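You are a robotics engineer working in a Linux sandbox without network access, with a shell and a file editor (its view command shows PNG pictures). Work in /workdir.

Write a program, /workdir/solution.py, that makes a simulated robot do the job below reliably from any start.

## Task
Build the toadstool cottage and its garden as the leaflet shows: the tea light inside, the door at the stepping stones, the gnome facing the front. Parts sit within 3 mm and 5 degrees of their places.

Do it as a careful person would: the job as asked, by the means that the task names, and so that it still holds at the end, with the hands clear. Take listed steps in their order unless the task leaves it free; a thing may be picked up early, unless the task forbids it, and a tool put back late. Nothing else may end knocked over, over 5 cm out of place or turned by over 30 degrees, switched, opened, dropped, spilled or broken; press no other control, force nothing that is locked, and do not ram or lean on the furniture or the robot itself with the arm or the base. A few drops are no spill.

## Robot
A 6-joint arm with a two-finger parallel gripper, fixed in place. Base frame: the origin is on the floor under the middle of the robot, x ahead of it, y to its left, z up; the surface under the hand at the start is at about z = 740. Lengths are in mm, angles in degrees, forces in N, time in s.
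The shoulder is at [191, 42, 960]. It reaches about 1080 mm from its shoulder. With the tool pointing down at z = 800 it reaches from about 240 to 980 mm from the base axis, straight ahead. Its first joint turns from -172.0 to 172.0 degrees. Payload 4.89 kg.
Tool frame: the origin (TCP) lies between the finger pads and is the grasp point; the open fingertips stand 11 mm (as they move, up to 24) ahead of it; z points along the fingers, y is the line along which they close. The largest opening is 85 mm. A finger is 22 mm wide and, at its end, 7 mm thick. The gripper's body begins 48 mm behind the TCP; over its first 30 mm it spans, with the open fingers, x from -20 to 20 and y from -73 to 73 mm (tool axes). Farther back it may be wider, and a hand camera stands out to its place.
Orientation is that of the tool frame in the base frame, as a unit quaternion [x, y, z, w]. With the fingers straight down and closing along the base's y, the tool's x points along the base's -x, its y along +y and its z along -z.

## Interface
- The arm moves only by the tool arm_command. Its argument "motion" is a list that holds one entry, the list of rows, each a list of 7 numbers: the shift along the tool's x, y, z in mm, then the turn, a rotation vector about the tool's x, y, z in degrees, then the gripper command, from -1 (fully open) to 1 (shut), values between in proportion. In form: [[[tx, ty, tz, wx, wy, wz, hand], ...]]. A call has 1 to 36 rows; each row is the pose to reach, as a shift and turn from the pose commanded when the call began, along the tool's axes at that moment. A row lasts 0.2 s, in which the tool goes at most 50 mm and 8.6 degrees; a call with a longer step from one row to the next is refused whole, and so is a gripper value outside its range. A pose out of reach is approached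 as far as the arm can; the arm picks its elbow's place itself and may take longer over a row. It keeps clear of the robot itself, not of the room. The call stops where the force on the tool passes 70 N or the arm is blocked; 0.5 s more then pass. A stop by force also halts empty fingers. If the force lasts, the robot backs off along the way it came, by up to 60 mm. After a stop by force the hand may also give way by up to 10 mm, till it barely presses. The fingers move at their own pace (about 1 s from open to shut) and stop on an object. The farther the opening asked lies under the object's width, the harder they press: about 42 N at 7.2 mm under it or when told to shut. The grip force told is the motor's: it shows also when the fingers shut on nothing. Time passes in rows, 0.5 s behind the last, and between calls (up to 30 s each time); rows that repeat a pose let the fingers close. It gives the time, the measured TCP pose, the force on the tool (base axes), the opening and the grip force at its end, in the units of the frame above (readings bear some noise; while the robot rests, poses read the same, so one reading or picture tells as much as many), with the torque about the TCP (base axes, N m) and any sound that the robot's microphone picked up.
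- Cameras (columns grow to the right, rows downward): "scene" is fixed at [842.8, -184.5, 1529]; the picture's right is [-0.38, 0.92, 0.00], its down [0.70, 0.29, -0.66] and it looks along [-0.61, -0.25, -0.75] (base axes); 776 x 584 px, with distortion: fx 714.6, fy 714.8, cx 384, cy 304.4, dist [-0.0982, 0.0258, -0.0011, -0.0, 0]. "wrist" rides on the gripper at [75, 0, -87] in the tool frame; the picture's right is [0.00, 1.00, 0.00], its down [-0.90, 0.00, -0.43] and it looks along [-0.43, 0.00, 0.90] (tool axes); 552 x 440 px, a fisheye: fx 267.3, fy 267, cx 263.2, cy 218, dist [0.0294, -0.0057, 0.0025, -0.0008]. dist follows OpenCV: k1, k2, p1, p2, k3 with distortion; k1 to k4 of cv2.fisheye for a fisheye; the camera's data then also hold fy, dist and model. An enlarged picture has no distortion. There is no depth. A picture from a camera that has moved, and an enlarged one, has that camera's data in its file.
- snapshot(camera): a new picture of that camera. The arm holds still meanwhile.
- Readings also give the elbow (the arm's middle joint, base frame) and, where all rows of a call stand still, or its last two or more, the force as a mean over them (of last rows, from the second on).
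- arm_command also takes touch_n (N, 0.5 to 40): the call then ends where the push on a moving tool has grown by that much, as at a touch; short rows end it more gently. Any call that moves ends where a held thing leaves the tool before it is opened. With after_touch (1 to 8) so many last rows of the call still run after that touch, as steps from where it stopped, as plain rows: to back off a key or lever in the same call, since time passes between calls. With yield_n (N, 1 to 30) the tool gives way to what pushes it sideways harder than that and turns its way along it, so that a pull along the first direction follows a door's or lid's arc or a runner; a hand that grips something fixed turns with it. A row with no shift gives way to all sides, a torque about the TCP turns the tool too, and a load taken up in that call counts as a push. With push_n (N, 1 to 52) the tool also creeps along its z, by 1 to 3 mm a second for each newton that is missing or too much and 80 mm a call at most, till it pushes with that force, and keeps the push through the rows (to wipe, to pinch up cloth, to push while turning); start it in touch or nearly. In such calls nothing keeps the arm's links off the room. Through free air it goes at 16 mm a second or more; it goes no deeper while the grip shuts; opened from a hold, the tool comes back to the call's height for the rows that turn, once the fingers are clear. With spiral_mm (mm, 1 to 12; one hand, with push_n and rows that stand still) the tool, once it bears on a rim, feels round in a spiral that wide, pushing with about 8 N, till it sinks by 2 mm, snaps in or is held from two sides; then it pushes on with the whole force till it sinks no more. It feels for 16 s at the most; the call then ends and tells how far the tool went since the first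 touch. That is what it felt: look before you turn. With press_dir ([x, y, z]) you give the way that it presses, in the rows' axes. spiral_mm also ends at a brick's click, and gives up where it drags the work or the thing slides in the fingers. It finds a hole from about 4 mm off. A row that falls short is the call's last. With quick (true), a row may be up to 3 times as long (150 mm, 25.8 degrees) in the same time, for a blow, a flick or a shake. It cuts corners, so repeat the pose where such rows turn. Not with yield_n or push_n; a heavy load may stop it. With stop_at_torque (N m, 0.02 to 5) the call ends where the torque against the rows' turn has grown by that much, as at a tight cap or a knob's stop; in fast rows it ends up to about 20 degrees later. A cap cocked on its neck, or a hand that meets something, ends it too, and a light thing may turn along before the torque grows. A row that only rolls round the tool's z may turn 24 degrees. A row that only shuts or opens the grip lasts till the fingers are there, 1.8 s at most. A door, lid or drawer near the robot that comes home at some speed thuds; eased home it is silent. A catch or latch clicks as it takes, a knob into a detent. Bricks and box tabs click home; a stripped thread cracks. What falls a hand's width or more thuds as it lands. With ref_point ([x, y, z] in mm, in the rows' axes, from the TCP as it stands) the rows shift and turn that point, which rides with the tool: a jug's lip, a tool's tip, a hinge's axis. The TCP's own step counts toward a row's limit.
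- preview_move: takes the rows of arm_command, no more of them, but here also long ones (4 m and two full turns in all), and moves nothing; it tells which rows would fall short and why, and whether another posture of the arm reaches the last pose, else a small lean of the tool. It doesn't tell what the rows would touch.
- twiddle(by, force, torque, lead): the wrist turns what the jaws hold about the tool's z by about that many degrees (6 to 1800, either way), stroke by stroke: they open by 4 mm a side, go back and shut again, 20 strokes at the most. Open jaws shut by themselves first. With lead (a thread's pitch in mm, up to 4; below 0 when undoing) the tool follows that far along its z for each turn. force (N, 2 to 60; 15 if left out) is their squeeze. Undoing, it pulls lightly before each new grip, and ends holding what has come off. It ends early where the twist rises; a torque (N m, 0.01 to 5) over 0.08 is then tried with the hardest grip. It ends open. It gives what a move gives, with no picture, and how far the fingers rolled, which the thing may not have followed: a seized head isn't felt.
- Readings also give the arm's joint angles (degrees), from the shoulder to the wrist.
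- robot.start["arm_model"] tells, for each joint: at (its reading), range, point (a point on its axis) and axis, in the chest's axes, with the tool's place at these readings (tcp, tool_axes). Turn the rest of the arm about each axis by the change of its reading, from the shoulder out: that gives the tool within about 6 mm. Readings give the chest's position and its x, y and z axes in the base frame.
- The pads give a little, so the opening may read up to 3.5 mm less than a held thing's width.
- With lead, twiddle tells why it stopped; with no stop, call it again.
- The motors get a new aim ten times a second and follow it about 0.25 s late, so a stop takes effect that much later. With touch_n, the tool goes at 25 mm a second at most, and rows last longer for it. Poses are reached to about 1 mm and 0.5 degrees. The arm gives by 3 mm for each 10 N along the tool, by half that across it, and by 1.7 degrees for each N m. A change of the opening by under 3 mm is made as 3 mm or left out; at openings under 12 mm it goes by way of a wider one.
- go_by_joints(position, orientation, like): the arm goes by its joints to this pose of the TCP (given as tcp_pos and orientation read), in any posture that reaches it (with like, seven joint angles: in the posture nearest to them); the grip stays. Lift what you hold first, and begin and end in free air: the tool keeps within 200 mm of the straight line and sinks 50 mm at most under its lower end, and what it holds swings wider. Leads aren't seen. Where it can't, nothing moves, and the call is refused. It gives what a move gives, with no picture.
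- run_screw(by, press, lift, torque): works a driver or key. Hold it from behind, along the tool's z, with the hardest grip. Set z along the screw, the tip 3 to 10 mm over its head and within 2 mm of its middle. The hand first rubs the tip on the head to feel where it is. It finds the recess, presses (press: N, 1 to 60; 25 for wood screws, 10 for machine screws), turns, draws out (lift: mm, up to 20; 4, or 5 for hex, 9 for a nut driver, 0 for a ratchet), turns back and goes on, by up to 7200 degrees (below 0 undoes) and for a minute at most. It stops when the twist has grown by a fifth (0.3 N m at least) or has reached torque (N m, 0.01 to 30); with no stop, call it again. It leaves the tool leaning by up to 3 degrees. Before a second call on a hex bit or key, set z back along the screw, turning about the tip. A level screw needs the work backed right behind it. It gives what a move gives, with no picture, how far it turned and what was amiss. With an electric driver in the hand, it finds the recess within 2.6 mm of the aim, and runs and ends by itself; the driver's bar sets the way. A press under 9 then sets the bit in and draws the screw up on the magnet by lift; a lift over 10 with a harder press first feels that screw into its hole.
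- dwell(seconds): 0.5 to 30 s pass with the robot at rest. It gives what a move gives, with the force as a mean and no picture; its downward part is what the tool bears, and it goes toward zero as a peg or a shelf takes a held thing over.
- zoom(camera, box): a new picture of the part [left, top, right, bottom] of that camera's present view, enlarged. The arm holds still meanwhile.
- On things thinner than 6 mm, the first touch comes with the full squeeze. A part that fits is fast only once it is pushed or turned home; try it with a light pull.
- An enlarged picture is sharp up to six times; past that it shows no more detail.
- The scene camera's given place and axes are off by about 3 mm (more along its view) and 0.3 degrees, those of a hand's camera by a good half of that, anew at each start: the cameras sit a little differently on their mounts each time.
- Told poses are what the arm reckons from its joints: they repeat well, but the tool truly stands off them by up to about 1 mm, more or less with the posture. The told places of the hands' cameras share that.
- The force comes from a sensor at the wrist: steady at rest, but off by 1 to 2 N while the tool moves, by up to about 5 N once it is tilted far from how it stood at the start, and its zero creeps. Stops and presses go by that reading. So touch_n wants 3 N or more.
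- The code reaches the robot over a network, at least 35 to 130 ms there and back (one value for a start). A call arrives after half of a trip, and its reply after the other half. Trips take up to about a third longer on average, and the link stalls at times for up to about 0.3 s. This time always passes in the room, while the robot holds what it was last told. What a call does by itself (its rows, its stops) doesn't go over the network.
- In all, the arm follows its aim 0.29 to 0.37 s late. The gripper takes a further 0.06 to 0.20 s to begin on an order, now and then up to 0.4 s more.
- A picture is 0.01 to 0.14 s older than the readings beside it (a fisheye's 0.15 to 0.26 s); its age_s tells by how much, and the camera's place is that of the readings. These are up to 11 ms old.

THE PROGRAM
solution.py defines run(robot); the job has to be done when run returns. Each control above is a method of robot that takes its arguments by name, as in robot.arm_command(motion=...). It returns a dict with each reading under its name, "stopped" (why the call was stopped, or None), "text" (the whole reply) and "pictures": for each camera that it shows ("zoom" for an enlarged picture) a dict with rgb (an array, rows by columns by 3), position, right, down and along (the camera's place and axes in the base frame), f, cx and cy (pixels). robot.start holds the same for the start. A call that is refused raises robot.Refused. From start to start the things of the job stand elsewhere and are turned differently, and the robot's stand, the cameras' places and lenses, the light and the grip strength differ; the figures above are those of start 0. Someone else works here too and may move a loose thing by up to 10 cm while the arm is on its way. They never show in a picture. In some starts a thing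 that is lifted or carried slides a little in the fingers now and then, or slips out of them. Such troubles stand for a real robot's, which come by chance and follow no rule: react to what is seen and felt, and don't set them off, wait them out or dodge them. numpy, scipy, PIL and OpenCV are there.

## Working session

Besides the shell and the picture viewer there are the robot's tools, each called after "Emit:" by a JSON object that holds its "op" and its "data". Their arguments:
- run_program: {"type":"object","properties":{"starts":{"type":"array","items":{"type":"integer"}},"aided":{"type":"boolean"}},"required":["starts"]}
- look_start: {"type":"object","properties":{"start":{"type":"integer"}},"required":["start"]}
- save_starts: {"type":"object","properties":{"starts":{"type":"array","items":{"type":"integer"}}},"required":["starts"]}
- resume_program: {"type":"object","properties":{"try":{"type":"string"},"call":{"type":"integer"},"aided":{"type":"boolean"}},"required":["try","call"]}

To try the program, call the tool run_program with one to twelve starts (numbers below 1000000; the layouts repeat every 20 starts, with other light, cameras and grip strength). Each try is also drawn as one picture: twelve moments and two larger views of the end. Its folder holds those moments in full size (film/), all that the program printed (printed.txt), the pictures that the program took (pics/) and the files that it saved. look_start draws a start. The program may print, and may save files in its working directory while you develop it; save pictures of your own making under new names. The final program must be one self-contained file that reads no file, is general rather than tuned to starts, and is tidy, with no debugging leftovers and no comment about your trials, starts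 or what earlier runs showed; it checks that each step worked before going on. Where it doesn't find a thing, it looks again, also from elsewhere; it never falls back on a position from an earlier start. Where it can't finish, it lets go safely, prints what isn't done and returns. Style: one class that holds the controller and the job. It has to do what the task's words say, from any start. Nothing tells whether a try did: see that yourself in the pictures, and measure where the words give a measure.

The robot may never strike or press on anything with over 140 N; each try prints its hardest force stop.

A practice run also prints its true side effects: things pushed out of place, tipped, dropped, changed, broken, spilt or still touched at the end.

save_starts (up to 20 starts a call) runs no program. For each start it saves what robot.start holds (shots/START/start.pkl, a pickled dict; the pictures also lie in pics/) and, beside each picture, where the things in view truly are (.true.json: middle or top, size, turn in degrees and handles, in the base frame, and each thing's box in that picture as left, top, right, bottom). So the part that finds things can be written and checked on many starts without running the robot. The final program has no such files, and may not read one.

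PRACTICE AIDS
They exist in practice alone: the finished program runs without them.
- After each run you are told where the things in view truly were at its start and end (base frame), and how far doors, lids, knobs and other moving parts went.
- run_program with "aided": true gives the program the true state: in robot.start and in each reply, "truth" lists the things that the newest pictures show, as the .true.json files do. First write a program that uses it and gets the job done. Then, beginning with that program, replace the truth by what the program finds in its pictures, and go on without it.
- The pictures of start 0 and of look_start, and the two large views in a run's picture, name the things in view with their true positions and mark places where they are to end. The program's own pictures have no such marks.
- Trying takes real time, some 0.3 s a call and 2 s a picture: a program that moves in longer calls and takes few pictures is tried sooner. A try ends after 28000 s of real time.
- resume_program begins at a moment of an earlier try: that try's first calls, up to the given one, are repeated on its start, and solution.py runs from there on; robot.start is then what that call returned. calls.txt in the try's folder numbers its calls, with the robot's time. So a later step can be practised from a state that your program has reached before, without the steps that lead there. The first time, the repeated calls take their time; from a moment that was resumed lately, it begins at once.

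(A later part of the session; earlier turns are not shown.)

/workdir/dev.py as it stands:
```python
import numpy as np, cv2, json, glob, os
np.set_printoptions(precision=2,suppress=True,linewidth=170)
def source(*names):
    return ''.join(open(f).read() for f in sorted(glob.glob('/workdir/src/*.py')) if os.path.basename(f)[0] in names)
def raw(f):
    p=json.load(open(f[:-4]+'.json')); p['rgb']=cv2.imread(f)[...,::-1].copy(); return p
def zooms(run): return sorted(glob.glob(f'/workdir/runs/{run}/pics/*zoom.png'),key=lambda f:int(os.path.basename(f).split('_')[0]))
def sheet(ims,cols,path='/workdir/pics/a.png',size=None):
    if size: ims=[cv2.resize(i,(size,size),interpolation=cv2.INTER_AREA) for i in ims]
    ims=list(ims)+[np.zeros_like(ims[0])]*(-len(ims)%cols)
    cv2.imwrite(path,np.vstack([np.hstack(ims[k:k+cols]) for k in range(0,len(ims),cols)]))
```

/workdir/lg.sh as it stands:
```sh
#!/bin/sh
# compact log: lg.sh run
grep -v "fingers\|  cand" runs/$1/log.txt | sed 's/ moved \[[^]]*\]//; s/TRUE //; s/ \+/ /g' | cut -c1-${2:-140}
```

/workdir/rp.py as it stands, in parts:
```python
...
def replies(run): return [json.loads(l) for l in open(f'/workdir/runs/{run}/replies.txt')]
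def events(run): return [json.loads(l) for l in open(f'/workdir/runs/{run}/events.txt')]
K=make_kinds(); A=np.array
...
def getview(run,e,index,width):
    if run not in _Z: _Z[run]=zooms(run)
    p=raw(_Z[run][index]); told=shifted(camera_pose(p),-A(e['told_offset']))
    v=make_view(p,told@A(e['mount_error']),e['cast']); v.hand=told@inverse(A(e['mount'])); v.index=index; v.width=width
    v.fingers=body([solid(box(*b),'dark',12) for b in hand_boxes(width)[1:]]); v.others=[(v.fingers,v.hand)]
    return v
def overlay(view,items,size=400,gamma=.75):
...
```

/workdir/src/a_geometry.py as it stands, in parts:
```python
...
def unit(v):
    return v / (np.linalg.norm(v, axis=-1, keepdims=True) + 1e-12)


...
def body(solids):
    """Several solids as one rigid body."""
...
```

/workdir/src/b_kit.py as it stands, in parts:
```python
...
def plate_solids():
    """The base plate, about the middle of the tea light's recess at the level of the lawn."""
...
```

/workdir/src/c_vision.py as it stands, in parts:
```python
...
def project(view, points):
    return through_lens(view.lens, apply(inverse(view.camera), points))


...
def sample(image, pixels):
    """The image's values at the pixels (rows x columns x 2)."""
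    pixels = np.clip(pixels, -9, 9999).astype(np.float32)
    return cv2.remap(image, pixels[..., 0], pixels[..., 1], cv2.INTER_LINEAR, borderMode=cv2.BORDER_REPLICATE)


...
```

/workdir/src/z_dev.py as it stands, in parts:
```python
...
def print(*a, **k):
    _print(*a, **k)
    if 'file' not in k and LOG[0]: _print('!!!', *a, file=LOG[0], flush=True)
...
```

Emit:
{"op": "run_program", "data": {"starts": [1,2,3,4,5,6,7,8], "aided": true}}

```text
start 1: the program ran to its end; ended at 1161 s after 1030 calls; force stops 0; side effects: none; picture: runs/016_start1/film.png
truly, at the start (base frame, mm): grooved corner post middle [589.0, -524.0, 794.0], turned -180.0 degrees; grooved corner post middle [539.0, -524.0, 794.0], turned -180.0 degrees; grooved corner post middle [489.0, -524.0, 794.0], turned -180.0 degrees; grooved corner post middle [439.0, -525.0, 794.0], turned -180.0 degrees; battery tea light middle [364.0, -517.0, 764.0], turned -180.0 degrees; cream window wall middle [545.0, -650.0, 782.0], turned -180.0 degrees; cream window wall middle [545.0, -688.0, 782.0], turned -180.0 degrees; cream window wall middle [545.0, -726.0, 782.0], turned -180.0 degrees; brown door wall middle [545.0, -612.0, 782.0], turned -180.0 degrees; square ceiling frame middle [94.0, -491.0, 761.0], turned -180.0 degrees; red toadstool roof middle [121.0, -644.0, 784.0], turned -1.0 degrees; grey smoke puff middle [567.0, -570.0, 767.0], turned -132.0 degrees; fir trunk middle [589.0, -446.0, 791.0], turned -180.0 degrees; large fir tier middle [289.0, -513.0, 758.0], turned -180.0 degrees; middle fir tier middle [189.0, -437.0, 757.0], turned -142.0 degrees; top fir tier middle [261.0, -444.0, 761.0], turned 23.0 degrees
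truly, at the end (base frame, mm): grooved corner post middle [334.0, -626.0, 797.0], turned -180.0 degrees; grooved corner post middle [411.0, -626.0, 797.0], turned -180.0 degrees; grooved corner post middle [411.0, -702.0, 797.0], turned -179.0 degrees; cream window wall middle [411.0, -663.0, 798.0], turned 89.0 degrees; brown door wall middle [373.0, -626.0, 798.0], turned -180.0 degrees; square ceiling frame middle [372.0, -664.0, 837.0], turned -180.0 degrees; red toadstool roof middle [373.0, -663.0, 871.0], turned 1.0 degrees; grey smoke puff middle [373.0, -663.0, 916.0], turned 177.0 degrees; large fir tier middle [248.0, -687.0, 795.0], turned 135.0 degrees; middle fir tier middle [249.0, -688.0, 816.0], turned -158.0 degrees; top fir tier middle [249.0, -688.0, 840.0], turned 25.0 degrees; white picket fence middle [431.0, -447.0, 771.0], turned -180.0 degrees; white picket fence middle [353.0, -447.0, 771.0], turned -180.0 degrees; blue felt gnome middle [497.0, -446.0, 782.0], turned -180.0 degrees; green garden base middle [320.0, -652.0, 756.0], turned -180.0 degrees; cottage project board middle [320.0, -685.0, 751.0], turned -180.0 degrees
Trying again: the middle fir tier does not sit right.
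Trying again: the arm did not get there (None).
Trying again: the arm did not get there (None).
Trying again: the arm did not get there (None).
Stopped: the top fir tier could not be put in place
Not done: top fir tier, fence, fence, gnome

start 2: the program ran to its end; ended at 1927 s after 1803 calls; force stops 0; side effects: none; picture: runs/016_start2/film.png
truly, at the start (base frame, mm): grooved corner post middle [539.0, -574.0, 794.0], turned -180.0 degrees; grooved corner post middle [489.0, -574.0, 794.0], turned -180.0 degrees; grooved corner post middle [439.0, -574.0, 794.0], turned -180.0 degrees; grooved corner post middle [389.0, -575.0, 794.0], turned -180.0 degrees; battery tea light middle [314.0, -567.0, 764.0], turned -180.0 degrees; cream window wall middle [495.0, -700.0, 782.0], turned -180.0 degrees; cream window wall middle [495.0, -738.0, 782.0], turned -180.0 degrees; cream window wall middle [495.0, -776.0, 782.0], turned -180.0 degrees; brown door wall middle [495.0, -662.0, 782.0], turned -180.0 degrees; square ceiling frame middle [44.0, -541.0, 761.0], turned -180.0 degrees; red toadstool roof middle [52.0, -716.0, 784.0], turned -180.0 degrees; grey smoke puff middle [560.0, -613.0, 767.0], turned -35.0 degrees; fir trunk middle [539.0, -496.0, 791.0], turned -180.0 degrees; large fir tier middle [239.0, -563.0, 758.0], turned -180.0 degrees; middle fir tier middle [167.0, -477.0, 757.0], turned 114.0 degrees; top fir tier middle [451.0, -448.0, 761.0], turned 74.0 degrees
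truly, at the end (base frame, mm): grooved corner post middle [283.0, -678.0, 797.0], turned -180.0 degrees; grooved corner post middle [360.0, -677.0, 797.0], turned 180.0 degrees; grooved corner post middle [360.0, -753.0, 797.0], turned -179.0 degrees; cream window wall middle [360.0, -715.0, 798.0], turned 90.0 degrees; brown door wall middle [321.0, -677.0, 798.0], turned -180.0 degrees; square ceiling frame middle [322.0, -716.0, 837.0], turned -179.0 degrees; red toadstool roof middle [323.0, -716.0, 871.0], turned -180.0 degrees; grey smoke puff middle [322.0, -716.0, 916.0], turned -169.0 degrees; large fir tier middle [197.0, -740.0, 795.0], turned 135.0 degrees; middle fir tier middle [197.0, -740.0, 816.0], turned 105.0 degrees; top fir tier middle [197.0, -740.0, 840.0], turned 44.0 degrees; white picket fence middle [205.0, -643.0, 774.0], turned -180.0 degrees; white picket fence middle [169.0, -678.0, 774.0], turned 90.0 degrees; blue felt gnome middle [439.0, -545.0, 758.0], turned 84.0 degrees
Trying again: the window wall slipped out of the fingers.
Trying again: the arm did not get there (None).
Trying again: the middle fir tier is no longer where it was.
Trying again: the middle fir tier slipped out of the fingers.
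Trying again: the gnome does not go in.
Trying again: the gnome does not go in.
Trying again: there is no room to grip the gnome.
Stopped: the gnome could not be put in place
Not done: gnome

start 3: the program ran to its end; ended at 1338 s after 1185 calls; force stops 0; side effects: none; picture: runs/016_start3/film.png
truly, at the start (base frame, mm): grooved corner post middle [489.0, -624.0, 794.0], turned -180.0 degrees; grooved corner post middle [439.0, -624.0, 794.0], turned -180.0 degrees; grooved corner post middle [389.0, -624.0, 794.0], turned -180.0 degrees; grooved corner post middle [339.0, -625.0, 794.0], turned -180.0 degrees; battery tea light middle [264.0, -617.0, 764.0], turned -180.0 degrees; cream window wall middle [445.0, -750.0, 782.0], turned -180.0 degrees; cream window wall middle [445.0, -788.0, 782.0], turned -180.0 degrees; cream window wall middle [445.0, -826.0, 782.0], turned -180.0 degrees; brown door wall middle [445.0, -712.0, 782.0], turned -180.0 degrees; square ceiling frame middle [-6.0, -591.0, 761.0], turned -180.0 degrees; red toadstool roof middle [2.0, -766.0, 784.0], turned -180.0 degrees; grey smoke puff middle [439.0, -590.0, 767.0], turned -173.0 degrees; fir trunk middle [489.0, -546.0, 791.0], turned -180.0 degrees; large fir tier middle [189.0, -613.0, 758.0], turned -180.0 degrees; middle fir tier middle [84.0, -518.0, 757.0], turned 89.0 degrees; top fir tier middle [347.0, -505.0, 761.0], turned 93.0 degrees
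truly, at the end (base frame, mm): grooved corner post middle [234.0, -727.0, 797.0], turned 179.0 degrees; grooved corner post middle [310.0, -726.0, 797.0], turned -180.0 degrees; grooved corner post middle [310.0, -802.0, 797.0], turned -180.0 degrees; cream window wall middle [309.0, -765.0, 798.0], turned 90.0 degrees; brown door wall middle [272.0, -727.0, 798.0], turned -180.0 degrees; square ceiling frame middle [272.0, -764.0, 837.0], turned -179.0 degrees; red toadstool roof middle [271.0, -764.0, 871.0], turned -180.0 degrees; grey smoke puff middle [272.0, -764.0, 916.0], turned -179.0 degrees; large fir tier middle [148.0, -789.0, 795.0], turned 150.0 degrees; middle fir tier middle [148.0, -789.0, 816.0], turned 74.0 degrees; top fir tier middle [148.0, -789.0, 840.0], turned 77.0 degrees; white picket fence middle [156.0, -693.0, 774.0], turned -180.0 degrees; white picket fence middle [119.0, -727.0, 774.0], turned 91.0 degrees; blue felt gnome middle [196.0, -715.0, 785.0], turned -177.0 degrees; green garden base middle [220.0, -753.0, 756.0], turned -180.0 degrees; cottage project board middle [220.0, -785.0, 751.0], turned -180.0 degrees
Trying again: the gnome slipped out of the fingers.
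Trying again: the gnome does not sit right.
While withdrawing: there is no clear way for the hand
The cottage and its garden are built.

start 4: the program ran to its end; ended at 1618 s after 1105 calls; force stops 0; side effects: none; picture: runs/016_start4/film.png
truly, at the start (base frame, mm): grooved corner post middle [589.0, -524.0, 794.0], turned -180.0 degrees; grooved corner post middle [539.0, -524.0, 794.0], turned -180.0 degrees; grooved corner post middle [489.0, -524.0, 794.0], turned -180.0 degrees; grooved corner post middle [439.0, -525.0, 794.0], turned -180.0 degrees; battery tea light middle [364.0, -517.0, 764.0], turned -180.0 degrees; cream window wall middle [545.0, -650.0, 782.0], turned -180.0 degrees; cream window wall middle [545.0, -688.0, 782.0], turned -180.0 degrees; cream window wall middle [545.0, -726.0, 782.0], turned -180.0 degrees; brown door wall middle [545.0, -612.0, 782.0], turned -180.0 degrees; square ceiling frame middle [94.0, -491.0, 761.0], turned -180.0 degrees; red toadstool roof middle [102.0, -666.0, 784.0], turned -180.0 degrees; grey smoke puff middle [576.0, -577.0, 767.0], turned 137.0 degrees; fir trunk middle [589.0, -446.0, 791.0], turned -180.0 degrees; large fir tier middle [289.0, -513.0, 758.0], turned -180.0 degrees; middle fir tier middle [207.0, -513.0, 757.0], turned -180.0 degrees; top fir tier middle [404.0, -398.0, 761.0], turned -136.0 degrees
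truly, at the end (base frame, mm): grooved corner post middle [589.0, -524.0, 794.0], turned -180.0 degrees; grooved corner post middle [539.0, -524.0, 794.0], turned -180.0 degrees; grooved corner post middle [489.0, -525.0, 794.0], turned -180.0 degrees; grooved corner post middle [439.0, -525.0, 794.0], turned -179.0 degrees; battery tea light middle [364.0, -517.0, 764.0], turned -180.0 degrees; cream window wall middle [545.0, -650.0, 782.0], turned -180.0 degrees; cream window wall middle [545.0, -688.0, 782.0], turned -180.0 degrees; cream window wall middle [545.0, -726.0, 782.0], turned -180.0 degrees; brown door wall middle [545.0, -612.0, 782.0], turned -180.0 degrees; square ceiling frame middle [94.0, -491.0, 761.0], turned -180.0 degrees; red toadstool roof middle [102.0, -666.0, 784.0], turned -180.0 degrees; grey smoke puff middle [576.0, -577.0, 767.0], turned 137.0 degrees; fir trunk middle [589.0, -446.0, 791.0], turned -180.0 degrees; large fir tier middle [289.0, -513.0, 758.0], turned -180.0 degrees; middle fir tier middle [207.0, -513.0, 757.0], turned -180.0 degrees; top fir tier middle [404.0, -398.0, 761.0], turned -136.0 degrees
Trying again: the post does not go in.
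Trying again: the post does not go in.
Trying again: the post does not go in.
Stopped: the post could not be put in place
Not done: post, post, post, post, tea light, window wall, window wall, window wall, door wall, ceiling frame, roof, smoke puff, fir trunk, large fir tier, middle fir tier, top fir tier, fence, fence, gnome

start 5: the program ran to its end; ended at 1578 s after 1347 calls; force stops 0; side effects: none; picture: runs/016_start5/film.png
truly, at the start (base frame, mm): grooved corner post middle [589.0, -524.0, 794.0], turned -180.0 degrees; grooved corner post middle [539.0, -524.0, 794.0], turned -180.0 degrees; grooved corner post middle [489.0, -524.0, 794.0], turned -180.0 degrees; grooved corner post middle [439.0, -525.0, 794.0], turned -180.0 degrees; battery tea light middle [382.0, -489.0, 764.0], turned 15.0 degrees; cream window wall middle [545.0, -650.0, 782.0], turned -180.0 degrees; cream window wall middle [545.0, -688.0, 782.0], turned -180.0 degrees; cream window wall middle [545.0, -726.0, 782.0], turned -180.0 degrees; brown door wall middle [545.0, -612.0, 782.0], turned -180.0 degrees; square ceiling frame middle [94.0, -491.0, 761.0], turned -180.0 degrees; red toadstool roof middle [102.0, -666.0, 784.0], turned -180.0 degrees; grey smoke puff middle [551.0, -488.0, 767.0], turned -51.0 degrees; fir trunk middle [589.0, -446.0, 791.0], turned -180.0 degrees; large fir tier middle [289.0, -513.0, 758.0], turned -180.0 degrees; middle fir tier middle [207.0, -513.0, 757.0], turned -180.0 degrees; top fir tier middle [346.0, -401.0, 761.0], turned 164.0 degrees
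truly, at the end (base frame, mm): grooved corner post middle [334.0, -627.0, 797.0], turned -176.0 degrees; grooved corner post middle [410.0, -627.0, 797.0], turned -180.0 degrees; grooved corner post middle [410.0, -703.0, 797.0], turned 180.0 degrees; cream window wall middle [410.0, -665.0, 798.0], turned 90.0 degrees; brown door wall middle [373.0, -626.0, 798.0], turned 180.0 degrees; square ceiling frame middle [373.0, -665.0, 837.0], turned -180.0 degrees; red toadstool roof middle [373.0, -665.0, 871.0], turned -180.0 degrees; grey smoke puff middle [373.0, -665.0, 916.0], turned 179.0 degrees; large fir tier middle [249.0, -690.0, 795.0], turned 135.0 degrees; middle fir tier middle [248.0, -689.0, 816.0], turned 165.0 degrees; top fir tier middle [249.0, -689.0, 840.0], turned 149.0 degrees; white picket fence middle [256.0, -593.0, 774.0], turned -180.0 degrees; white picket fence middle [219.0, -628.0, 774.0], turned 90.0 degrees; blue felt gnome middle [542.0, -414.0, 758.0], turned 70.0 degrees; cottage project board middle [320.0, -685.0, 751.0], turned -180.0 degrees; green garden base middle [320.0, -653.0, 756.0], turned -180.0 degrees
Trying again: the arm did not get there (stopped in row 1: the held thing left the tool; the commanded pose is now the measured one).
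Trying again: the arm did not get there (stopped in row 1: the held thing left the tool; the commanded pose is now the measured one).
Trying again: the gnome does not go in.
Stopped: the gnome could not be put in place
While withdrawing: the arm did not get there (stopped in row 1: the held thing left the tool; the commanded pose is now the measured one)
Not done: gnome

start 6: the program ran to its end; ended at 1616 s after 1416 calls; force stops 0; side effects: none; picture: runs/016_start6/film.png
truly, at the start (base frame, mm): grooved corner post middle [589.0, -474.0, 794.0], turned -180.0 degrees; grooved corner post middle [539.0, -474.0, 794.0], turned -180.0 degrees; grooved corner post middle [489.0, -474.0, 794.0], turned -180.0 degrees; grooved corner post middle [439.0, -475.0, 794.0], turned -180.0 degrees; battery tea light middle [364.0, -467.0, 764.0], turned -180.0 degrees; cream window wall middle [545.0, -600.0, 782.0], turned -180.0 degrees; cream window wall middle [545.0, -638.0, 782.0], turned -180.0 degrees; cream window wall middle [545.0, -676.0, 782.0], turned -180.0 degrees; brown door wall middle [545.0, -562.0, 782.0], turned -180.0 degrees; square ceiling frame middle [94.0, -441.0, 761.0], turned -180.0 degrees; red toadstool roof middle [102.0, -616.0, 784.0], turned -180.0 degrees; grey smoke puff middle [249.0, -413.0, 767.0], turned 87.0 degrees; fir trunk middle [589.0, -396.0, 791.0], turned -180.0 degrees; large fir tier middle [289.0, -463.0, 758.0], turned -180.0 degrees; middle fir tier middle [211.0, -479.0, 757.0], turned 117.0 degrees; top fir tier middle [182.0, -347.0, 761.0], turned -39.0 degrees
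truly, at the end (base frame, mm): grooved corner post middle [334.0, -577.0, 797.0], turned 180.0 degrees; grooved corner post middle [410.0, -576.0, 797.0], turned -179.0 degrees; grooved corner post middle [410.0, -653.0, 797.0], turned 180.0 degrees; cream window wall middle [410.0, -615.0, 798.0], turned 90.0 degrees; brown door wall middle [372.0, -577.0, 798.0], turned -179.0 degrees; square ceiling frame middle [372.0, -615.0, 837.0], turned -180.0 degrees; red toadstool roof middle [372.0, -614.0, 871.0], turned -179.0 degrees; grey smoke puff middle [372.0, -615.0, 916.0], turned 177.0 degrees; large fir tier middle [247.0, -640.0, 795.0], turned 136.0 degrees; middle fir tier middle [248.0, -640.0, 816.0], turned 102.0 degrees; top fir tier middle [247.0, -639.0, 840.0], turned -41.0 degrees; white picket fence middle [255.0, -543.0, 774.0], turned 180.0 degrees; white picket fence middle [218.0, -577.0, 774.0], turned 90.0 degrees; blue felt gnome middle [473.0, -430.0, 758.0], turned 124.0 degrees; green garden base middle [320.0, -603.0, 756.0], turned -180.0 degrees; cottage project board middle [320.0, -635.0, 751.0], turned -180.0 degrees
Trying again: the large fir tier does not sit right.
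Trying again: the top fir tier is no longer where it was.
Trying again: the gnome does not go in.
Trying again: there is no room to grip the gnome.
Trying again: there is no room to grip the gnome.
Stopped: the gnome could not be put in place
Not done: gnome

start 7: the program ran to its end; ended at 2088 s after 1904 calls; force stops 0; side effects: tc fence0 is still touched; picture: runs/016_start7/film.png
truly, at the start (base frame, mm): grooved corner post middle [589.0, -524.0, 794.0], turned -180.0 degrees; grooved corner post middle [539.0, -524.0, 794.0], turned -180.0 degrees; grooved corner post middle [489.0, -524.0, 794.0], turned -180.0 degrees; grooved corner post middle [439.0, -525.0, 794.0], turned -180.0 degrees; battery tea light middle [364.0, -517.0, 764.0], turned -180.0 degrees; cream window wall middle [545.0, -650.0, 782.0], turned -180.0 degrees; cream window wall middle [545.0, -688.0, 782.0], turned -180.0 degrees; cream window wall middle [545.0, -726.0, 782.0], turned -180.0 degrees; brown door wall middle [545.0, -612.0, 782.0], turned -180.0 degrees; square ceiling frame middle [94.0, -491.0, 761.0], turned -180.0 degrees; red toadstool roof middle [102.0, -666.0, 784.0], turned -180.0 degrees; grey smoke puff middle [462.0, -570.0, 767.0], turned 114.0 degrees; fir trunk middle [589.0, -446.0, 791.0], turned -180.0 degrees; large fir tier middle [278.0, -516.0, 758.0], turned -82.0 degrees; middle fir tier middle [207.0, -513.0, 757.0], turned -180.0 degrees; top fir tier middle [226.0, -423.0, 761.0], turned 104.0 degrees
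truly, at the end (base frame, mm): grooved corner post middle [332.0, -626.0, 797.0], turned 179.0 degrees; grooved corner post middle [408.0, -626.0, 797.0], turned -180.0 degrees; grooved corner post middle [409.0, -702.0, 797.0], turned -180.0 degrees; cream window wall middle [408.0, -665.0, 798.0], turned 90.0 degrees; brown door wall middle [370.0, -626.0, 798.0], turned -180.0 degrees; square ceiling frame middle [371.0, -664.0, 837.0], turned -180.0 degrees; red toadstool roof middle [372.0, -664.0, 871.0], turned 180.0 degrees; grey smoke puff middle [371.0, -664.0, 916.0], turned 178.0 degrees; large fir tier middle [247.0, -688.0, 795.0], turned -96.0 degrees; middle fir tier middle [246.0, -688.0, 816.0], turned 150.0 degrees; top fir tier middle [247.0, -688.0, 840.0], turned 104.0 degrees; white picket fence middle [429.0, -448.0, 783.0], turned -180.0 degrees; white picket fence middle [218.0, -626.0, 774.0], turned 90.0 degrees; blue felt gnome middle [497.0, -446.0, 782.0], turned -180.0 degrees; green garden base middle [319.0, -652.0, 756.0], turned -180.0 degrees; cottage project board middle [320.0, -685.0, 751.0], turned -180.0 degrees
Trying again: the fence does not go in.
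Trying again: the fence does not go in.
Trying again: the fence does not go in.
Stopped: the fence could not be put in place
While withdrawing: the fence does not go in
Not done: fence, gnome

start 8: the program ran to its end; ended at 1236 s after 1225 calls; force stops 0; side effects: none; picture: runs/016_start8/film.png
truly, at the start (base frame, mm): grooved corner post middle [589.0, -524.0, 794.0], turned -180.0 degrees; grooved corner post middle [539.0, -524.0, 794.0], turned -180.0 degrees; grooved corner post middle [489.0, -524.0, 794.0], turned -180.0 degrees; grooved corner post middle [439.0, -525.0, 794.0], turned -180.0 degrees; battery tea light middle [364.0, -517.0, 764.0], turned -180.0 degrees; cream window wall middle [545.0, -650.0, 782.0], turned -180.0 degrees; cream window wall middle [545.0, -688.0, 782.0], turned -180.0 degrees; cream window wall middle [545.0, -726.0, 782.0], turned -180.0 degrees; brown door wall middle [545.0, -612.0, 782.0], turned -180.0 degrees; square ceiling frame middle [94.0, -491.0, 761.0], turned -180.0 degrees; red toadstool roof middle [102.0, -666.0, 784.0], turned -180.0 degrees; grey smoke puff middle [447.0, -474.0, 767.0], turned 146.0 degrees; fir trunk middle [589.0, -446.0, 791.0], turned -180.0 degrees; large fir tier middle [289.0, -513.0, 758.0], turned -180.0 degrees; middle fir tier middle [221.0, -435.0, 757.0], turned -101.0 degrees; top fir tier middle [333.0, -402.0, 761.0], turned 75.0 degrees
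truly, at the end (base frame, mm): grooved corner post middle [334.0, -627.0, 797.0], turned 179.0 degrees; grooved corner post middle [410.0, -627.0, 797.0], turned -179.0 degrees; cream window wall middle [410.0, -665.0, 798.0], turned 90.0 degrees; cream window wall middle [334.0, -665.0, 798.0], turned 90.0 degrees; brown door wall middle [372.0, -627.0, 798.0], turned -180.0 degrees; square ceiling frame middle [372.0, -664.0, 837.0], turned -180.0 degrees; red toadstool roof middle [373.0, -664.0, 871.0], turned -180.0 degrees; grey smoke puff middle [373.0, -664.0, 916.0], turned 178.0 degrees; large fir tier middle [248.0, -690.0, 795.0], turned 140.0 degrees; middle fir tier middle [248.0, -690.0, 816.0], turned -111.0 degrees; top fir tier middle [247.0, -690.0, 840.0], turned 62.0 degrees; white picket fence middle [431.0, -447.0, 771.0], turned -180.0 degrees; white picket fence middle [353.0, -447.0, 771.0], turned -180.0 degrees; blue felt gnome middle [497.0, -446.0, 782.0], turned -180.0 degrees; blue darning wool reel middle [-18.0, -708.0, 758.0], turned -180.0 degrees; green darning wool reel middle [-82.0, -708.0, 758.0], turned -180.0 degrees
Trying again: the middle fir tier does not sit right.
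Trying again: the top fir tier does not sit right.
Trying again: the top fir tier slipped out of the fingers.
Trying again: the top fir tier is not to be found.
Stopped: the top fir tier could not be put in place
Not done: top fir tier, fence, fence, gnome
```

```bash
cd /workdir; for s in 1 2 3 4 5 6 7 8; do grep "^ *[0-9]* *[0-9]* plate" runs/016_start$s/log.txt | cut -c1-170; done; ./lg.sh 016_start4 | head -16
```

```text
  47    45 plate (372.0 -664.9 764.9|0.2 0.0 0.0) mount (0.3 -1.5 1.1|0.2 -0.1 0.1) [-75.07  -0.03  87.26] [ 0.36  1.59 -0.72] [-0.01 -0.05  4.31]
  47    42 plate (321.9 -715.5 766.1|0.1 0.0 0.0) mount (-0.1 1.3 0.7|-0.0 -0.1 -0.0) [-74.91   0.04  87.13] [ 0.44  2.09 -0.79] [-0.03 -0.04  4.45]
  47    45 plate (271.0 -764.1 764.6|0.1 0.0 0.0) mount (1.1 0.2 -1.8|0.2 0.1 0.0) [-75.01  -0.    86.72] [-1.43 -0.87 -0.17] [ 0.02 -0.06  4.54]
  47    48 plate (369.2 -661.1 765.2|-0.2 0.0 0.0) mount (-1.4 -1.2 2.1|0.2 -0.0 0.0) [-75.    -0.06  86.96] [-2.16  0.22 -0.64] [ 0.04 -0.05  4.39]
  47    46 plate (372.2 -664.7 765.4|0.1 0.0 0.0) mount (-0.9 0.9 0.2|-0.0 -0.0 -0.1) [-75.     0.12  86.73] [-0.17 -1.77 -0.43] [ 0.03 -0.08  4.5 ]
  47    45 plate (372.2 -614.5 765.6|0.2 0.0 0.0) mount (-1.3 -1.4 0.1|-0.0 -0.1 0.1) [-75.06  -0.    87.5 ] [-0.05 -1.57 -1.01] [ 0.02 -0.06  4.46]
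  47    42 plate (371.8 -664.7 765.6|0.1 0.0 0.0) mount (-0.3 -0.2 -3.0|0.1 -0.2 -0.2) [-74.99   0.03  87.16] [-1.04  1.95 -0.84] [ 0.02 -0.06  4.41]
  47    44 plate (372.1 -664.6 766.0|0.1 0.0 0.0) mount (0.0 0.7 1.1|-0.0 0.1 -0.1) [-75.04   0.03  87.64] [ 1.31  0.02 -0.93] [ 0.08 -0.13  4.22]
 6 7 square 1 (-53.1 67.7 0.0|0.1 0.0 0.0)
 10 16 stop 3 to z 777.8 at [288.0, -660.4, 789.3] [0.2, -0.3, 0.6] 0.0 
 47 48 plate (369.2 -661.1 765.2|-0.2 0.0 0.0) mount (-1.4 -1.2 2.1|0.2 -0.0 0.0) [-75. -0.06 86.96] [-2.16 0.22 -0.64] [ 0.04 -0.05 4.39]
 88 77 square 1 (-51.7 -15.0 0.0|0.0 0.0 0.0)
 88 77 unseen []
 88 77 STEP post cpu 22
 94 98 fit post [15] (435.9 -522.6 749.2|-179.9 0.0 0.0) 0.73 d=[ 3.1 -2.4 1.3] yaw 0 tilt 0
 96 98 plan 1.1s cost 0.2 grip (0.0 0.0 85.9|90.0 0.0 0.0) 32 hand (407.1 -699.2 839.1|-90.2 0.0 0.0)
 101 102 fit post [15, 16] (436.8 -524.3 745.4|-179.5 -0.2 0.2) 0.70 d=[ 2. -0.9 5.1] yaw 0 tilt 0
 112 118 held [17] 17.9 (0.7 -1.1 -86.0|-90.1 0.7 0.2) 0.71 d=[ 1.6 -0.5 6.1] yaw 1 tilt 1
 118 124 held [17] 17.9 (-2.1 -1.1 -84.4|-90.2 0.7 -1.6) 0.73 d=[52.7 -0.9 3.5] yaw 0 tilt 0
 118 124 held [18] 17.9 (-2.8 -1.4 -83.0|-90.4 0.5 -1.3) 0.68 d=[ 1.7 -2.6 3.1] yaw 0 tilt 1
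 118 124 held [18] 17.9 (0.7 -1.2 -86.0|-90.1 0.6 0.2) 0.67 d=[ 1.6 -0.2 6.1] yaw 0 tilt 1
 125 136 stop 4 to z 836.2 at [409.7, -698.8, 846.0] [0.2, -0.1, 0.9] 17.9 
 126 137 stop 8 to z 836.2 at [409.7, -698.8, 846.0] [0.0, 0.0, 0.9] 17.9 
 127 139 stop 14 to z 836.2 at [409.9, -699.1, 845.9] [0.4, 0.0, 1.4] 17.9 
```

```bash
cd /workdir && cat > t15.py <<'EOF'
from rp import *
run=sys.argv[1]
e=events(run)[0]
plate=A(e['plate']); sh=body(plate_solids())
ims=[]
for i in range(1,7):
    v=getview(run,e,i,85); ims.append(overlay(v,[(sh,plate)],400))
sheet(ims,3)
EOF
python t15.py 016_start4
```

```text
(no output)
```

View /workdir/pics/a.png

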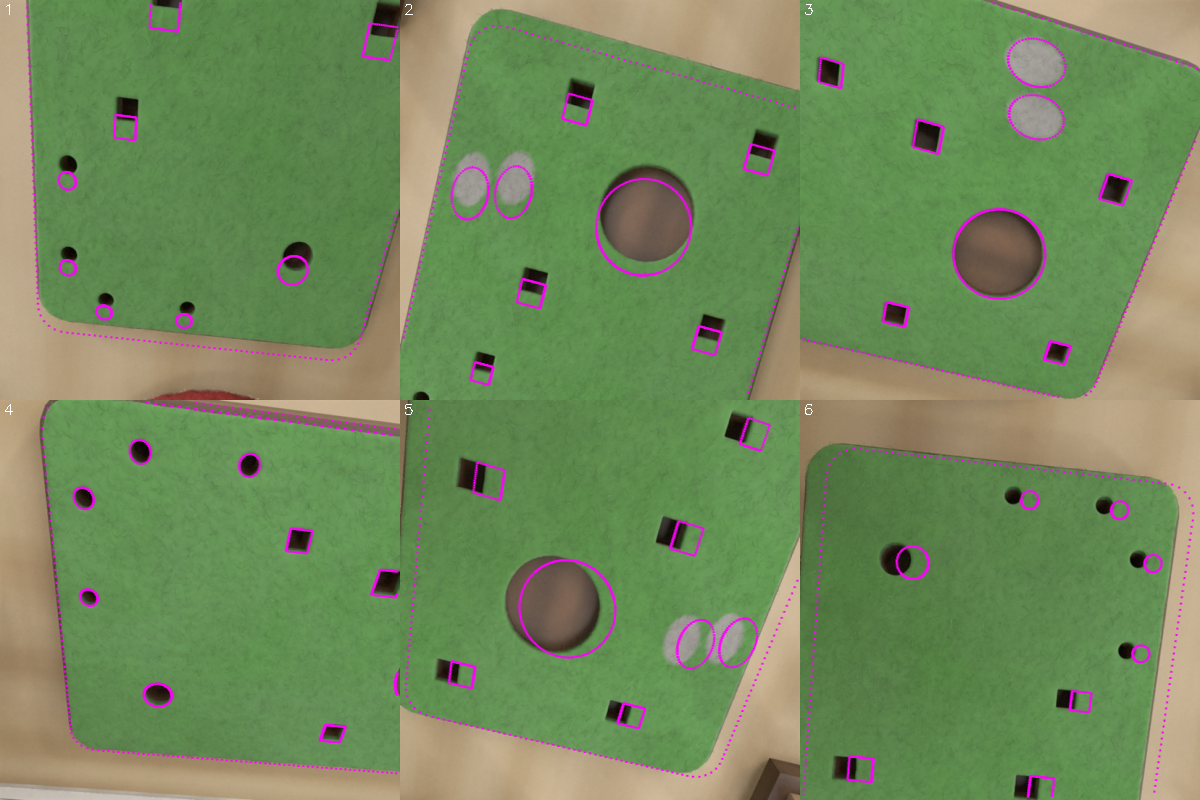

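```bash
cd /workdir && ./lg.sh 016_start1 150 | sed -n '/STEP middle fir/,$p' | head -50
```

```text
 834 936 STEP middle fir tier cpu 82
 840 941 fit middle fir tier [115] (189.2 -436.9 745.9|-0.1 0.0 0.0) 0.68 d=[-0.2 -0.1 1.2] yaw 38 tilt 0
 842 941 plan 1.2s cost 0.2 grip (0.0 0.0 23.6|-105.0 0.0 0.0) 58 hand (248.3 -688.2 828.5|-119.8 0.0 0.0)
 848 947 fit middle fir tier [115, 116] (189.2 -437.0 745.9|-0.1 0.0 0.0) 0.71 d=[-0.2 -0. 1.2] yaw 38 tilt 0
 855 957 held [117] 43.5 (-0.2 0.0 -23.8|105.2 -0.2 -0.1) 0.59 d=[-0.5 0.1 0.9] yaw 38 tilt 1
 860 962 held [117] 43.5 (-0.3 0.2 -21.7|105.2 0.4 -3.3) 0.65 d=[ 59.2 -251.5 112.8] yaw 23 tilt 1
 860 962 held [118] 43.5 (0.1 0.6 -22.2|105.2 -0.0 -3.5) 0.62 d=[-0.4 -0.1 0.1] yaw 23 tilt 1
 860 962 held [118] 43.5 (-0.2 0.0 -23.8|105.2 -0.2 -0.2) 0.58 d=[ 0.1 -0.1 1.7] yaw 23 tilt 1
 868 976 held [119] 43.5 (-0.2 0.2 -21.8|105.2 0.5 -3.4) 0.58 d=[-1.1 -0.8 0. ] yaw 23 tilt 1
 868 976 seated (0.4 -0.5 -1.0|0.0 0.1 -0.2)
 882 987 fit middle fir tier [120, 121] (249.3 -689.3 806.1|-14.7 -2.8 -3.7) 0.68 d=[ 0. -0.4 0. ] yaw 23 tilt 0
!!! Trying again: the middle fir tier does not sit right.
 886 989 fit middle fir tier [122] (249.6 -689.6 804.9|-14.9 0.0 0.0) 0.60 d=[-0.6 0.6 1.2] yaw 23 tilt 0
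 886 989 STEP top fir tier cpu 86
 892 994 fit top fir tier [123] (262.7 -446.3 745.9|0.0 0.0 0.0) 0.64 d=[-1.7 2.3 1.2] yaw -157 tilt 0
 894 994 plan 1.2s cost 0.1 grip (0.0 0.0 24.9|-75.0 0.0 0.0) 46 hand (248.3 -688.2 849.8|-74.8 0.0 0.0)
 900 999 fit top fir tier [123, 124] (260.9 -443.0 749.8|0.0 -0.0 -1.7) 0.73 d=[ 0.1 -1.4 -2.7] yaw -157 tilt 0
 907 1010 held [125] 31.6 (0.1 0.7 -24.5|74.7 -0.7 -0.1) 0.56 d=[-0.3 -1.5 -3.1] yaw -157 tilt 0
 912 1015 held [125] 31.6 (-1.7 0.7 -22.8|74.7 -0.8 -0.9) 0.58 d=[ -13.8 -249.6 104.2] yaw -157 tilt 2
 912 1015 held [126] 31.6 (-1.7 0.8 -22.8|74.7 -0.6 -0.7) 0.49 d=[-0.1 -3.8 -4.9] yaw -157 tilt 2
 912 1015 held [126] 31.6 (0.1 0.8 -24.5|74.7 -0.4 -0.2) 0.45 d=[-0.7 -1.9 -3.2] yaw -157 tilt 2
 915 1022 stop 4 to z 846.5 at [248.0, -688.9, 853.3] [0.3, 0.5, 1.3] 31.6 
 916 1024 stop 8 to z 846.5 at [247.8, -689.1, 853.2] [0.5, 0.7, 2.0] 31.6 
 918 1027 stop None to z 862.5 at [247.7, -688.1, 855.9] [0.2, 0.6, 0.0] 31.6 
!!! Trying again: the arm did not get there (None).
 924 1033 held [125] 31.6 (-1.8 0.7 -22.8|74.7 -0.5 -0.8) 0.58 d=[-0.9 -3.6 32.2] yaw -157 tilt 1
 924 1033 held [127] 31.6 (-1.6 0.8 -22.9|74.7 -0.5 -0.8) 0.61 d=[ 0. -3. -4.9] yaw -157 tilt 1
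 924 1033 held [127] 31.6 (0.1 0.8 -24.5|74.7 -0.2 -0.2) 0.59 d=[-0.5 -1.1 -3.3] yaw -157 tilt 1
 928 1041 stop 4 to z 771.3 at [260.3, -442.4, 774.7] [-0.3, 0.4, 0.8] 31.6 
 929 1041 held [128] 31.6 (-1.8 0.8 -22.7|74.7 -0.4 -0.9) 0.59 d=[ 0.4 -3.4 -4.7] yaw -157 tilt 0
 929 1041 seated (0.3 0.0 0.4|-0.5 -0.3 0.0)
 938 1050 fit top fir tier [129] (260.8 -446.6 745.9|-0.5 0.0 0.0) 0.67 d=[0.2 2.6 1.2] yaw -157 tilt 0
 940 1050 plan 1.2s cost 0.1 grip (0.0 0.0 24.9|-75.0 0.0 0.0) 46 hand (248.3 -688.2 849.8|-74.8 0.0 0.0)
 946 1055 fit top fir tier [129, 130] (260.8 -443.6 749.3|-0.5 0.6 -3.3) 0.75 d=[ 0. -1.2 -2.2] yaw -157 tilt 0
 957 1070 held [131] 31.6 (0.3 -0.4 -24.9|75.1 0.6 0.1) 0.54 d=[ 0.1 -1.1 -2.3] yaw -156 tilt 0
 962 1076 held [131] 31.6 (-1.4 -0.3 -23.3|75.1 -0.2 -1.2) 0.57 d=[ -11.5 -249.3 105.3] yaw -156 tilt 4
 962 1076 held [132] 31.6 (-2.1 0.0 -23.0|75.1 0.7 1.4) 0.52 d=[ 1.2 -3.8 -4.2] yaw -156 tilt 4
 962 1076 held [132] 31.6 (0.3 -0.4 -24.9|75.1 0.9 -0.0) 0.49 d=[ 0.9 -1.6 -2.3] yaw -156 tilt 4
 969 1087 stop 4 to z 846.8 at [248.3, -688.6, 853.2] [0.3, 0.2, 2.3] 31.6 
 970 1089 stop 8 to z 846.8 at [248.1, -688.4, 852.9] [0.0, 0.4, 2.9] 31.6 
 972 1091 held [133] 31.6 (-2.5 -0.5 -21.9|75.2 1.6 -0.3) 0.54 d=[ 1.2 -4.4 -5.1] yaw -155 tilt 3
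 972 1091 seated (0.0 -1.3 2.3|-0.1 0.2 -0.4)
 974 1095 stop None to z 907.8 at [247.9, -688.6, 901.0] [0.9, 0.6, -0.5] 46.1 
!!! Trying again: the arm did not get there (None).
 980 1099 fit top fir tier [134] (249.7 -684.3 831.2|0.1 -1.8 -2.8) 0.65 d=[-0.3 -4.4 -5.1] yaw -155 tilt 1
 982 1099 plan 1.4s cost 0.1 grip (0.0 0.0 24.9|-90.0 0.0 0.0) 46 hand (248.3 -688.2 849.8|-89.8 0.0 0.0)
 987 1103 fit top fir tier [134, 135] (249.5 -686.5 829.0|0.1 -0.9 -3.0) 0.68 d=[-0.3 -2.3 -2.9] yaw -155 tilt 1
 997 1117 held [136] 31.6 (-0.1 0.3 -24.0|89.8 0.1 0.1) 0.56 d=[-0.6 -2.3 -3. ] yaw -155 tilt 1
1002 1120 held [136] 31.6 (-1.6 0.4 -22.6|89.8 -0.3 -0.8) 0.56 d=[-1.6 -6.1 25.6] yaw -155 tilt 3
1002 1120 held [137] 31.6 (-1.6 0.6 -22.4|89.8 -0.8 -0.9) 0.56 d=[-0.2 -4. -4.7] yaw -155 tilt 3
```

```bash
cd /workdir && ./lg.sh 016_start2 150 | grep -B7 -A7 "slipped" | head -50
```

```text
(no output)
```

```bash
cd /workdir && sed -i 's/grep -v "fingers\\|  cand"/grep -v "   fingers\\|  cand"/' lg.sh && cat > ov.py <<'EOF'
"""ov.py run idx idx ...: overlays of the last event that uses each picture"""
from rp import *
def find(run,i):
    out=None
    for e in events(run):
        for idx,w in e.get('views',[]):
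            if idx==i and (out is None or e['views'][-1][0]==i): out=(e,w)
    return out
ims=[]; run=None; size=300
for a in sys.argv[1:]:
    if '_' in a: run=a; continue
    if a[0]=='s': size=int(a[1:]); continue
    plain=a[-1]=='p'; i=int(a.rstrip('p')); f=find(run,i)
    e,w=f if f else (events(run)[0],85)
    v=getview(run,e,i,w); items=[]
    if f and not plain:
        T=A(e['result']); T=v.hand@T if e['ev']=='held' else T
        items=[(K[e['kind']].shape,T)]
    ims.append(overlay(v,items,size))
sheet(ims,min(len(ims),1200//size))
EOF
python ov.py 016_start1 s400 123 124 126 115 116 118
```

```text
(no output)
```

View /workdir/pics/a.png

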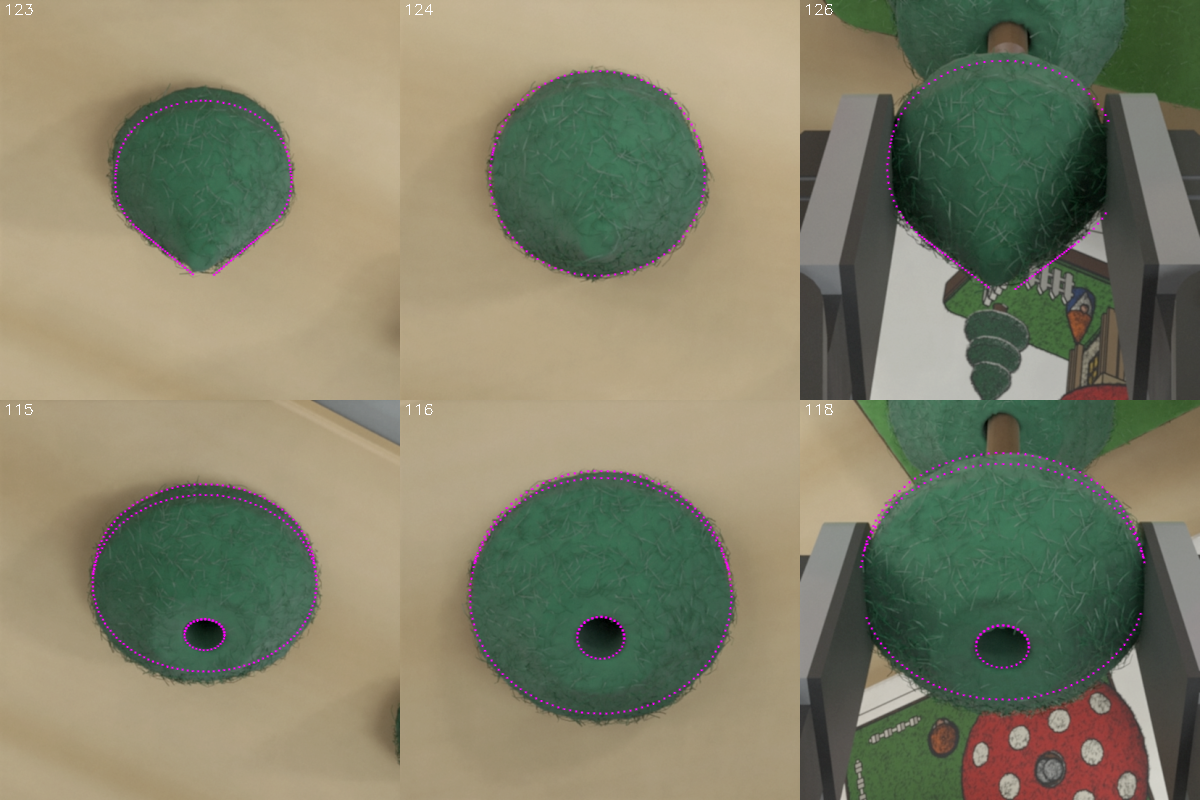

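```bash
cd /workdir && cat > t16.py <<'EOF'
from rp import *
import matplotlib
EOF
python t16.py 2>&1 | tail -1; cat > t16.py <<'EOF'
from rp import *
def zoomtruth(run):
    return [r.get('truth') for n,k,r in replies(run) if n=='zoom']
out=[]
for name in ('large fir tier','middle fir tier','top fir tier'):
    R,Z=np.meshgrid(np.arange(0,32,.1),np.arange(32,-3,-.1)); acc=[]
    for s in (1,2,3,5,6,7,8):
        run=f'016_start{s}'; zt=zoomtruth(run); E=[e for e in events(run) if e['kind']==name]
        if not E: continue
        fits=[e for e in E if e['ev']=='fit' and e['result'][2][3]<755][:2]
        e=fits[-1]; T=A(e['result']); lvl=e['plate'][2][3]-19
        t=[t for t in zt[e['views'][0][0]] if t['name']==name][0]
        vs=[getview(run,e,i,w) for i,w in e['views']]
        # centre: from silhouette symmetry of both views
        masks=[]
        for v in vs:
            g=cv2.GaussianBlur(v.tint[...,0],(0,0),1.5); masks.append(np.float32(g<-0.17))
        rows=[];rhs=[]
        for v,m in zip(vs,masks):
            eye=v.camera[:3,3]; c=np.r_[t['centre'][:2],lvl+5.]
            side=unit(np.cross(c-eye,[0,0,1])); fw=np.cross([0,0,1],side)
            a,b=np.meshgrid(np.arange(-34,34,.1),np.arange(-4,4,.5))
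            mm=sample(m,project(v,c+a[...,None]*side+b[...,None]*fw))
            rows.append(side[:2]); rhs.append((mm*a).sum()/mm.sum())
        d=np.linalg.solve(A(rows).T@A(rows)+.05*np.eye(2),A(rows).T@A(rhs))
        c=A(t['centre'][:2])+d
        print(name,s,t['centre'],t['size'],d,T[:3,3]-np.r_[c,lvl])
        hull=np.ones(R.shape)
        for v,m in zip(vs,masks):
            ms=[sample(m,project(v,np.dstack([c[0]+R*np.cos(a),c[1]+R*np.sin(a),lvl+Z]))) for a in np.radians(np.arange(0,360,6))]
            hull=np.minimum(hull,np.sort(ms,0)[3])
        acc.append(hull)
    h=np.mean(acc,0); 
    print([(round(z,1),round(float((h[np.argmin(abs(Z[:,0]-z))]).sum()*.1),1)) for z in np.arange(0,30.,2).tolist()])
    out.append(cv2.cvtColor(np.uint8(h*255),cv2.COLOR_GRAY2BGR))
sheet(out,3)
EOF
python t16.py
```

```text
ModuleNotFoundError: No module named 'matplotlib'
large fir tier 1 [289.0, -513.0, 758.0] [54.0, 54.0, 22.0] [ 0.91 -0.19] [-0.27 -0.06  0.  ]
large fir tier 2 [239.0, -563.0, 758.0] [54.0, 54.0, 22.0] [ 0.29 -1.14] [-0.05  0.31  0.  ]
large fir tier 3 [189.0, -613.0, 758.0] [54.0, 54.0, 22.0] [-0.18  0.48] [-0.13  0.04  0.  ]
large fir tier 5 [289.0, -513.0, 758.0] [54.0, 54.0, 22.0] [0.82 0.15] [-0.03 -0.02  0.  ]
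large fir tier 6 [289.0, -463.0, 758.0] [54.0, 54.0, 22.0] [0.75 0.12] [-0.06 -0.03  0.  ]
large fir tier 7 [278.0, -516.0, 758.0] [54.0, 54.0, 22.0] [-0.21  0.2 ] [-0.08 -0.05  0.  ]
large fir tier 8 [289.0, -513.0, 758.0] [54.0, 54.0, 22.0] [ 0.93 -0.19] [-0.16 -0.01  0.  ]
[(0.0, 25.4), (2.0, 26.3), (4.0, 26.9), (6.0, 27.1), (8.0, 26.9), (10.0, 25.7), (12.0, 24.2), (14.0, 22.4), (16.0, 20.5), (18.0, 18.6), (20.0, 16.6), (22.0, 14.8), (24.0, 12.8), (26.0, 10.8), (28.0, 8.8)]
middle fir tier 1 [189.0, -437.0, 757.0] [44.0, 44.0, 20.0] [ 0.32 -0.08] [-0.13  0.12  0.  ]
middle fir tier 2 [167.0, -477.0, 757.0] [44.0, 44.0, 20.0] [nan nan] [nan nan  0.]
middle fir tier 3 [84.0, -518.0, 757.0] [44.0, 44.0, 20.0] [-0.7   0.86] [-0.08  0.19  0.  ]
middle fir tier 5 [207.0, -513.0, 757.0] [44.0, 44.0, 20.0] [ 0.59 -0.83] [-0.    0.56  0.  ]
middle fir tier 6 [211.0, -479.0, 757.0] [44.0, 44.0, 20.0] [0.24 0.44] [-0.04 -0.01  0.  ]
middle fir tier 7 [207.0, -513.0, 757.0] [44.0, 44.0, 20.0] [ 0.42 -1.15] [-0.28  0.87  0.  ]
middle fir tier 8 [221.0, -435.0, 757.0] [44.0, 44.0, 20.0] [0.15 0.12] [0.06 0.27 0.  ]
[(0.0, 17.2), (2.0, 18.3), (4.0, 18.8), (6.0, 19.0), (8.0, 18.8), (10.0, 17.9), (12.0, 16.4), (14.0, 14.8), (16.0, 13.1), (18.0, 11.5), (20.0, 10.0), (22.0, 8.3), (24.0, 6.5), (26.0, 4.8), (28.0, 3.1)]
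top fir tier 1 [261.0, -444.0, 761.0] [32.0, 32.0, 28.0] [ 0.37 -0.49] [-0.46  1.48  3.86]
top fir tier 2 [451.0, -448.0, 761.0] [32.0, 32.0, 28.0] [ 0.71 -1.14] [-0.87  0.78  0.  ]
top fir tier 3 [347.0, -505.0, 761.0] [32.0, 32.0, 28.0] [-0.98  0.76] [-0.1 -0.1  0. ]
top fir tier 5 [346.0, -401.0, 761.0] [32.0, 32.0, 28.0] [0.04 0.42] [ 0.13 -0.27  0.  ]
top fir tier 6 [182.0, -347.0, 761.0] [32.0, 32.0, 28.0] [0.18 0.23] [ 5.14 -7.29 -5.54]
top fir tier 7 [226.0, -423.0, 761.0] [32.0, 32.0, 28.0] [-0.03 -0.43] [-0.25  0.58  0.  ]
top fir tier 8 [333.0, -402.0, 761.0] [32.0, 32.0, 28.0] [ 0.41 -0.  ] [-0.11  0.29  0.  ]
[(0.0, 14.4), (2.0, 15.5), (4.0, 16.0), (6.0, 16.2), (8.0, 16.0), (10.0, 15.2), (12.0, 14.2), (14.0, 12.9), (16.0, 11.5), (18.0, 10.1), (20.0, 8.6), (22.0, 7.1), (24.0, 5.4), (26.0, 3.9), (28.0, 2.4)]/workdir/t16.py:24: RuntimeWarning: invalid value encountered in scalar divide
  rows.append(side[:2]); rhs.append((mm*a).sum()/mm.sum())
```

```bash
cd /workdir && cat side.py | head -30; ls runs/008_start1/*.npz | xargs -n1 basename | tr '\n' ' '; python ov.py 016_start1 s400 120p 121p 134p >/dev/null
```

```text
import cv2,numpy as np,glob,sys
from geo import *
from scipy.spatial.transform import Rotation as Rot
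def side(f,cz,rad,N=500,st=5):
    p=dict(np.load(f)); R=Rot.from_quat(p['q']).as_matrix(); c=p['tcp']; z=R[:,2]
    v=c+z*cz-p['position']; h=np.cross(z,v); h/=np.linalg.norm(h)
    if h@p['right']<0: h=-h
    if f.endswith('c.npz'): return cv2.resize((255*(p['rgb'][:,96:680]/255.)**.7).astype(np.uint8)[...,::-1],(N,N))
    s=N/2/rad; g=(np.arange(N)-N/2)/s
    X,Y=np.meshgrid(g,g+cz)
    uv=proj(p,c+X[...,None]*h+Y[...,None]*z).astype(np.float32)
    im=cv2.remap(p['rgb'],uv[...,0],uv[...,1],cv2.INTER_CUBIC); im=(255*(im/255.)**.7).astype(np.uint8)[...,::-1].copy()
    for v in range(-200,200,10):
        x=int(v*s+N/2); y=int((v-cz)*s+N/2)
        if 0<=x<N: im[::4,x]=(0,255,255); cv2.putText(im,str(v),(x+2,12),0,.35,(0,0,255))
        if 0<=y<N: im[y,::4]=(0,255,255); cv2.putText(im,str(v),(2,y-2),0,.35,(0,0,255))
    return im
if __name__=='__main__':
    D='runs/007_start1/'
    for k,L in enumerate(([('post_a',40,50),('post_b',70,20),('post_c',0,0),('tea_a',15,25),('door_a',45,40),('door_b',45,40),('roof_a',45,75),('roof_c',0,0),('frame_a',20,65)],
      [('puff_a',28,25),('puff_b',28,25),('trunk_a',45,50),('large_a',15,30),('mid_a',15,28),('top_a',12,22),('fence_b',35,28),('gnome_a',20,32),('gnome_b',20,32),('top_c',0,0),('gnome_c',0,0),('fence_a',35,25)])):
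        I=[side(D+n+'.npz',cz,r) for n,cz,r in L]
        cv2.imwrite(f'pics/s{k}.png',np.vstack([np.hstack(I[i:i+3]) for i in range(0,len(I),3)]))
door_a.npz door_b.npz door_w.npz fence_a.npz fence_b.npz fence_w.npz frame_a.npz frame_b.npz frame_w.npz gnome_a.npz gnome_b.npz gnome_c.npz gnome_w.npz large_a.npz large_b.npz large_c.npz large_w.npz mid_a.npz mid_b.npz mid_w.npz puff_a.npz puff_b.npz puff_w.npz roof_a.npz roof_b.npz roof_c.npz roof_w.npz tea_a.npz tea_b.npz tea_c.npz tea_w.npz top_a.npz top_b.npz top_c.npz top_w.npz trunk_a.npz trunk_b.npz trunk_w.npz 
```

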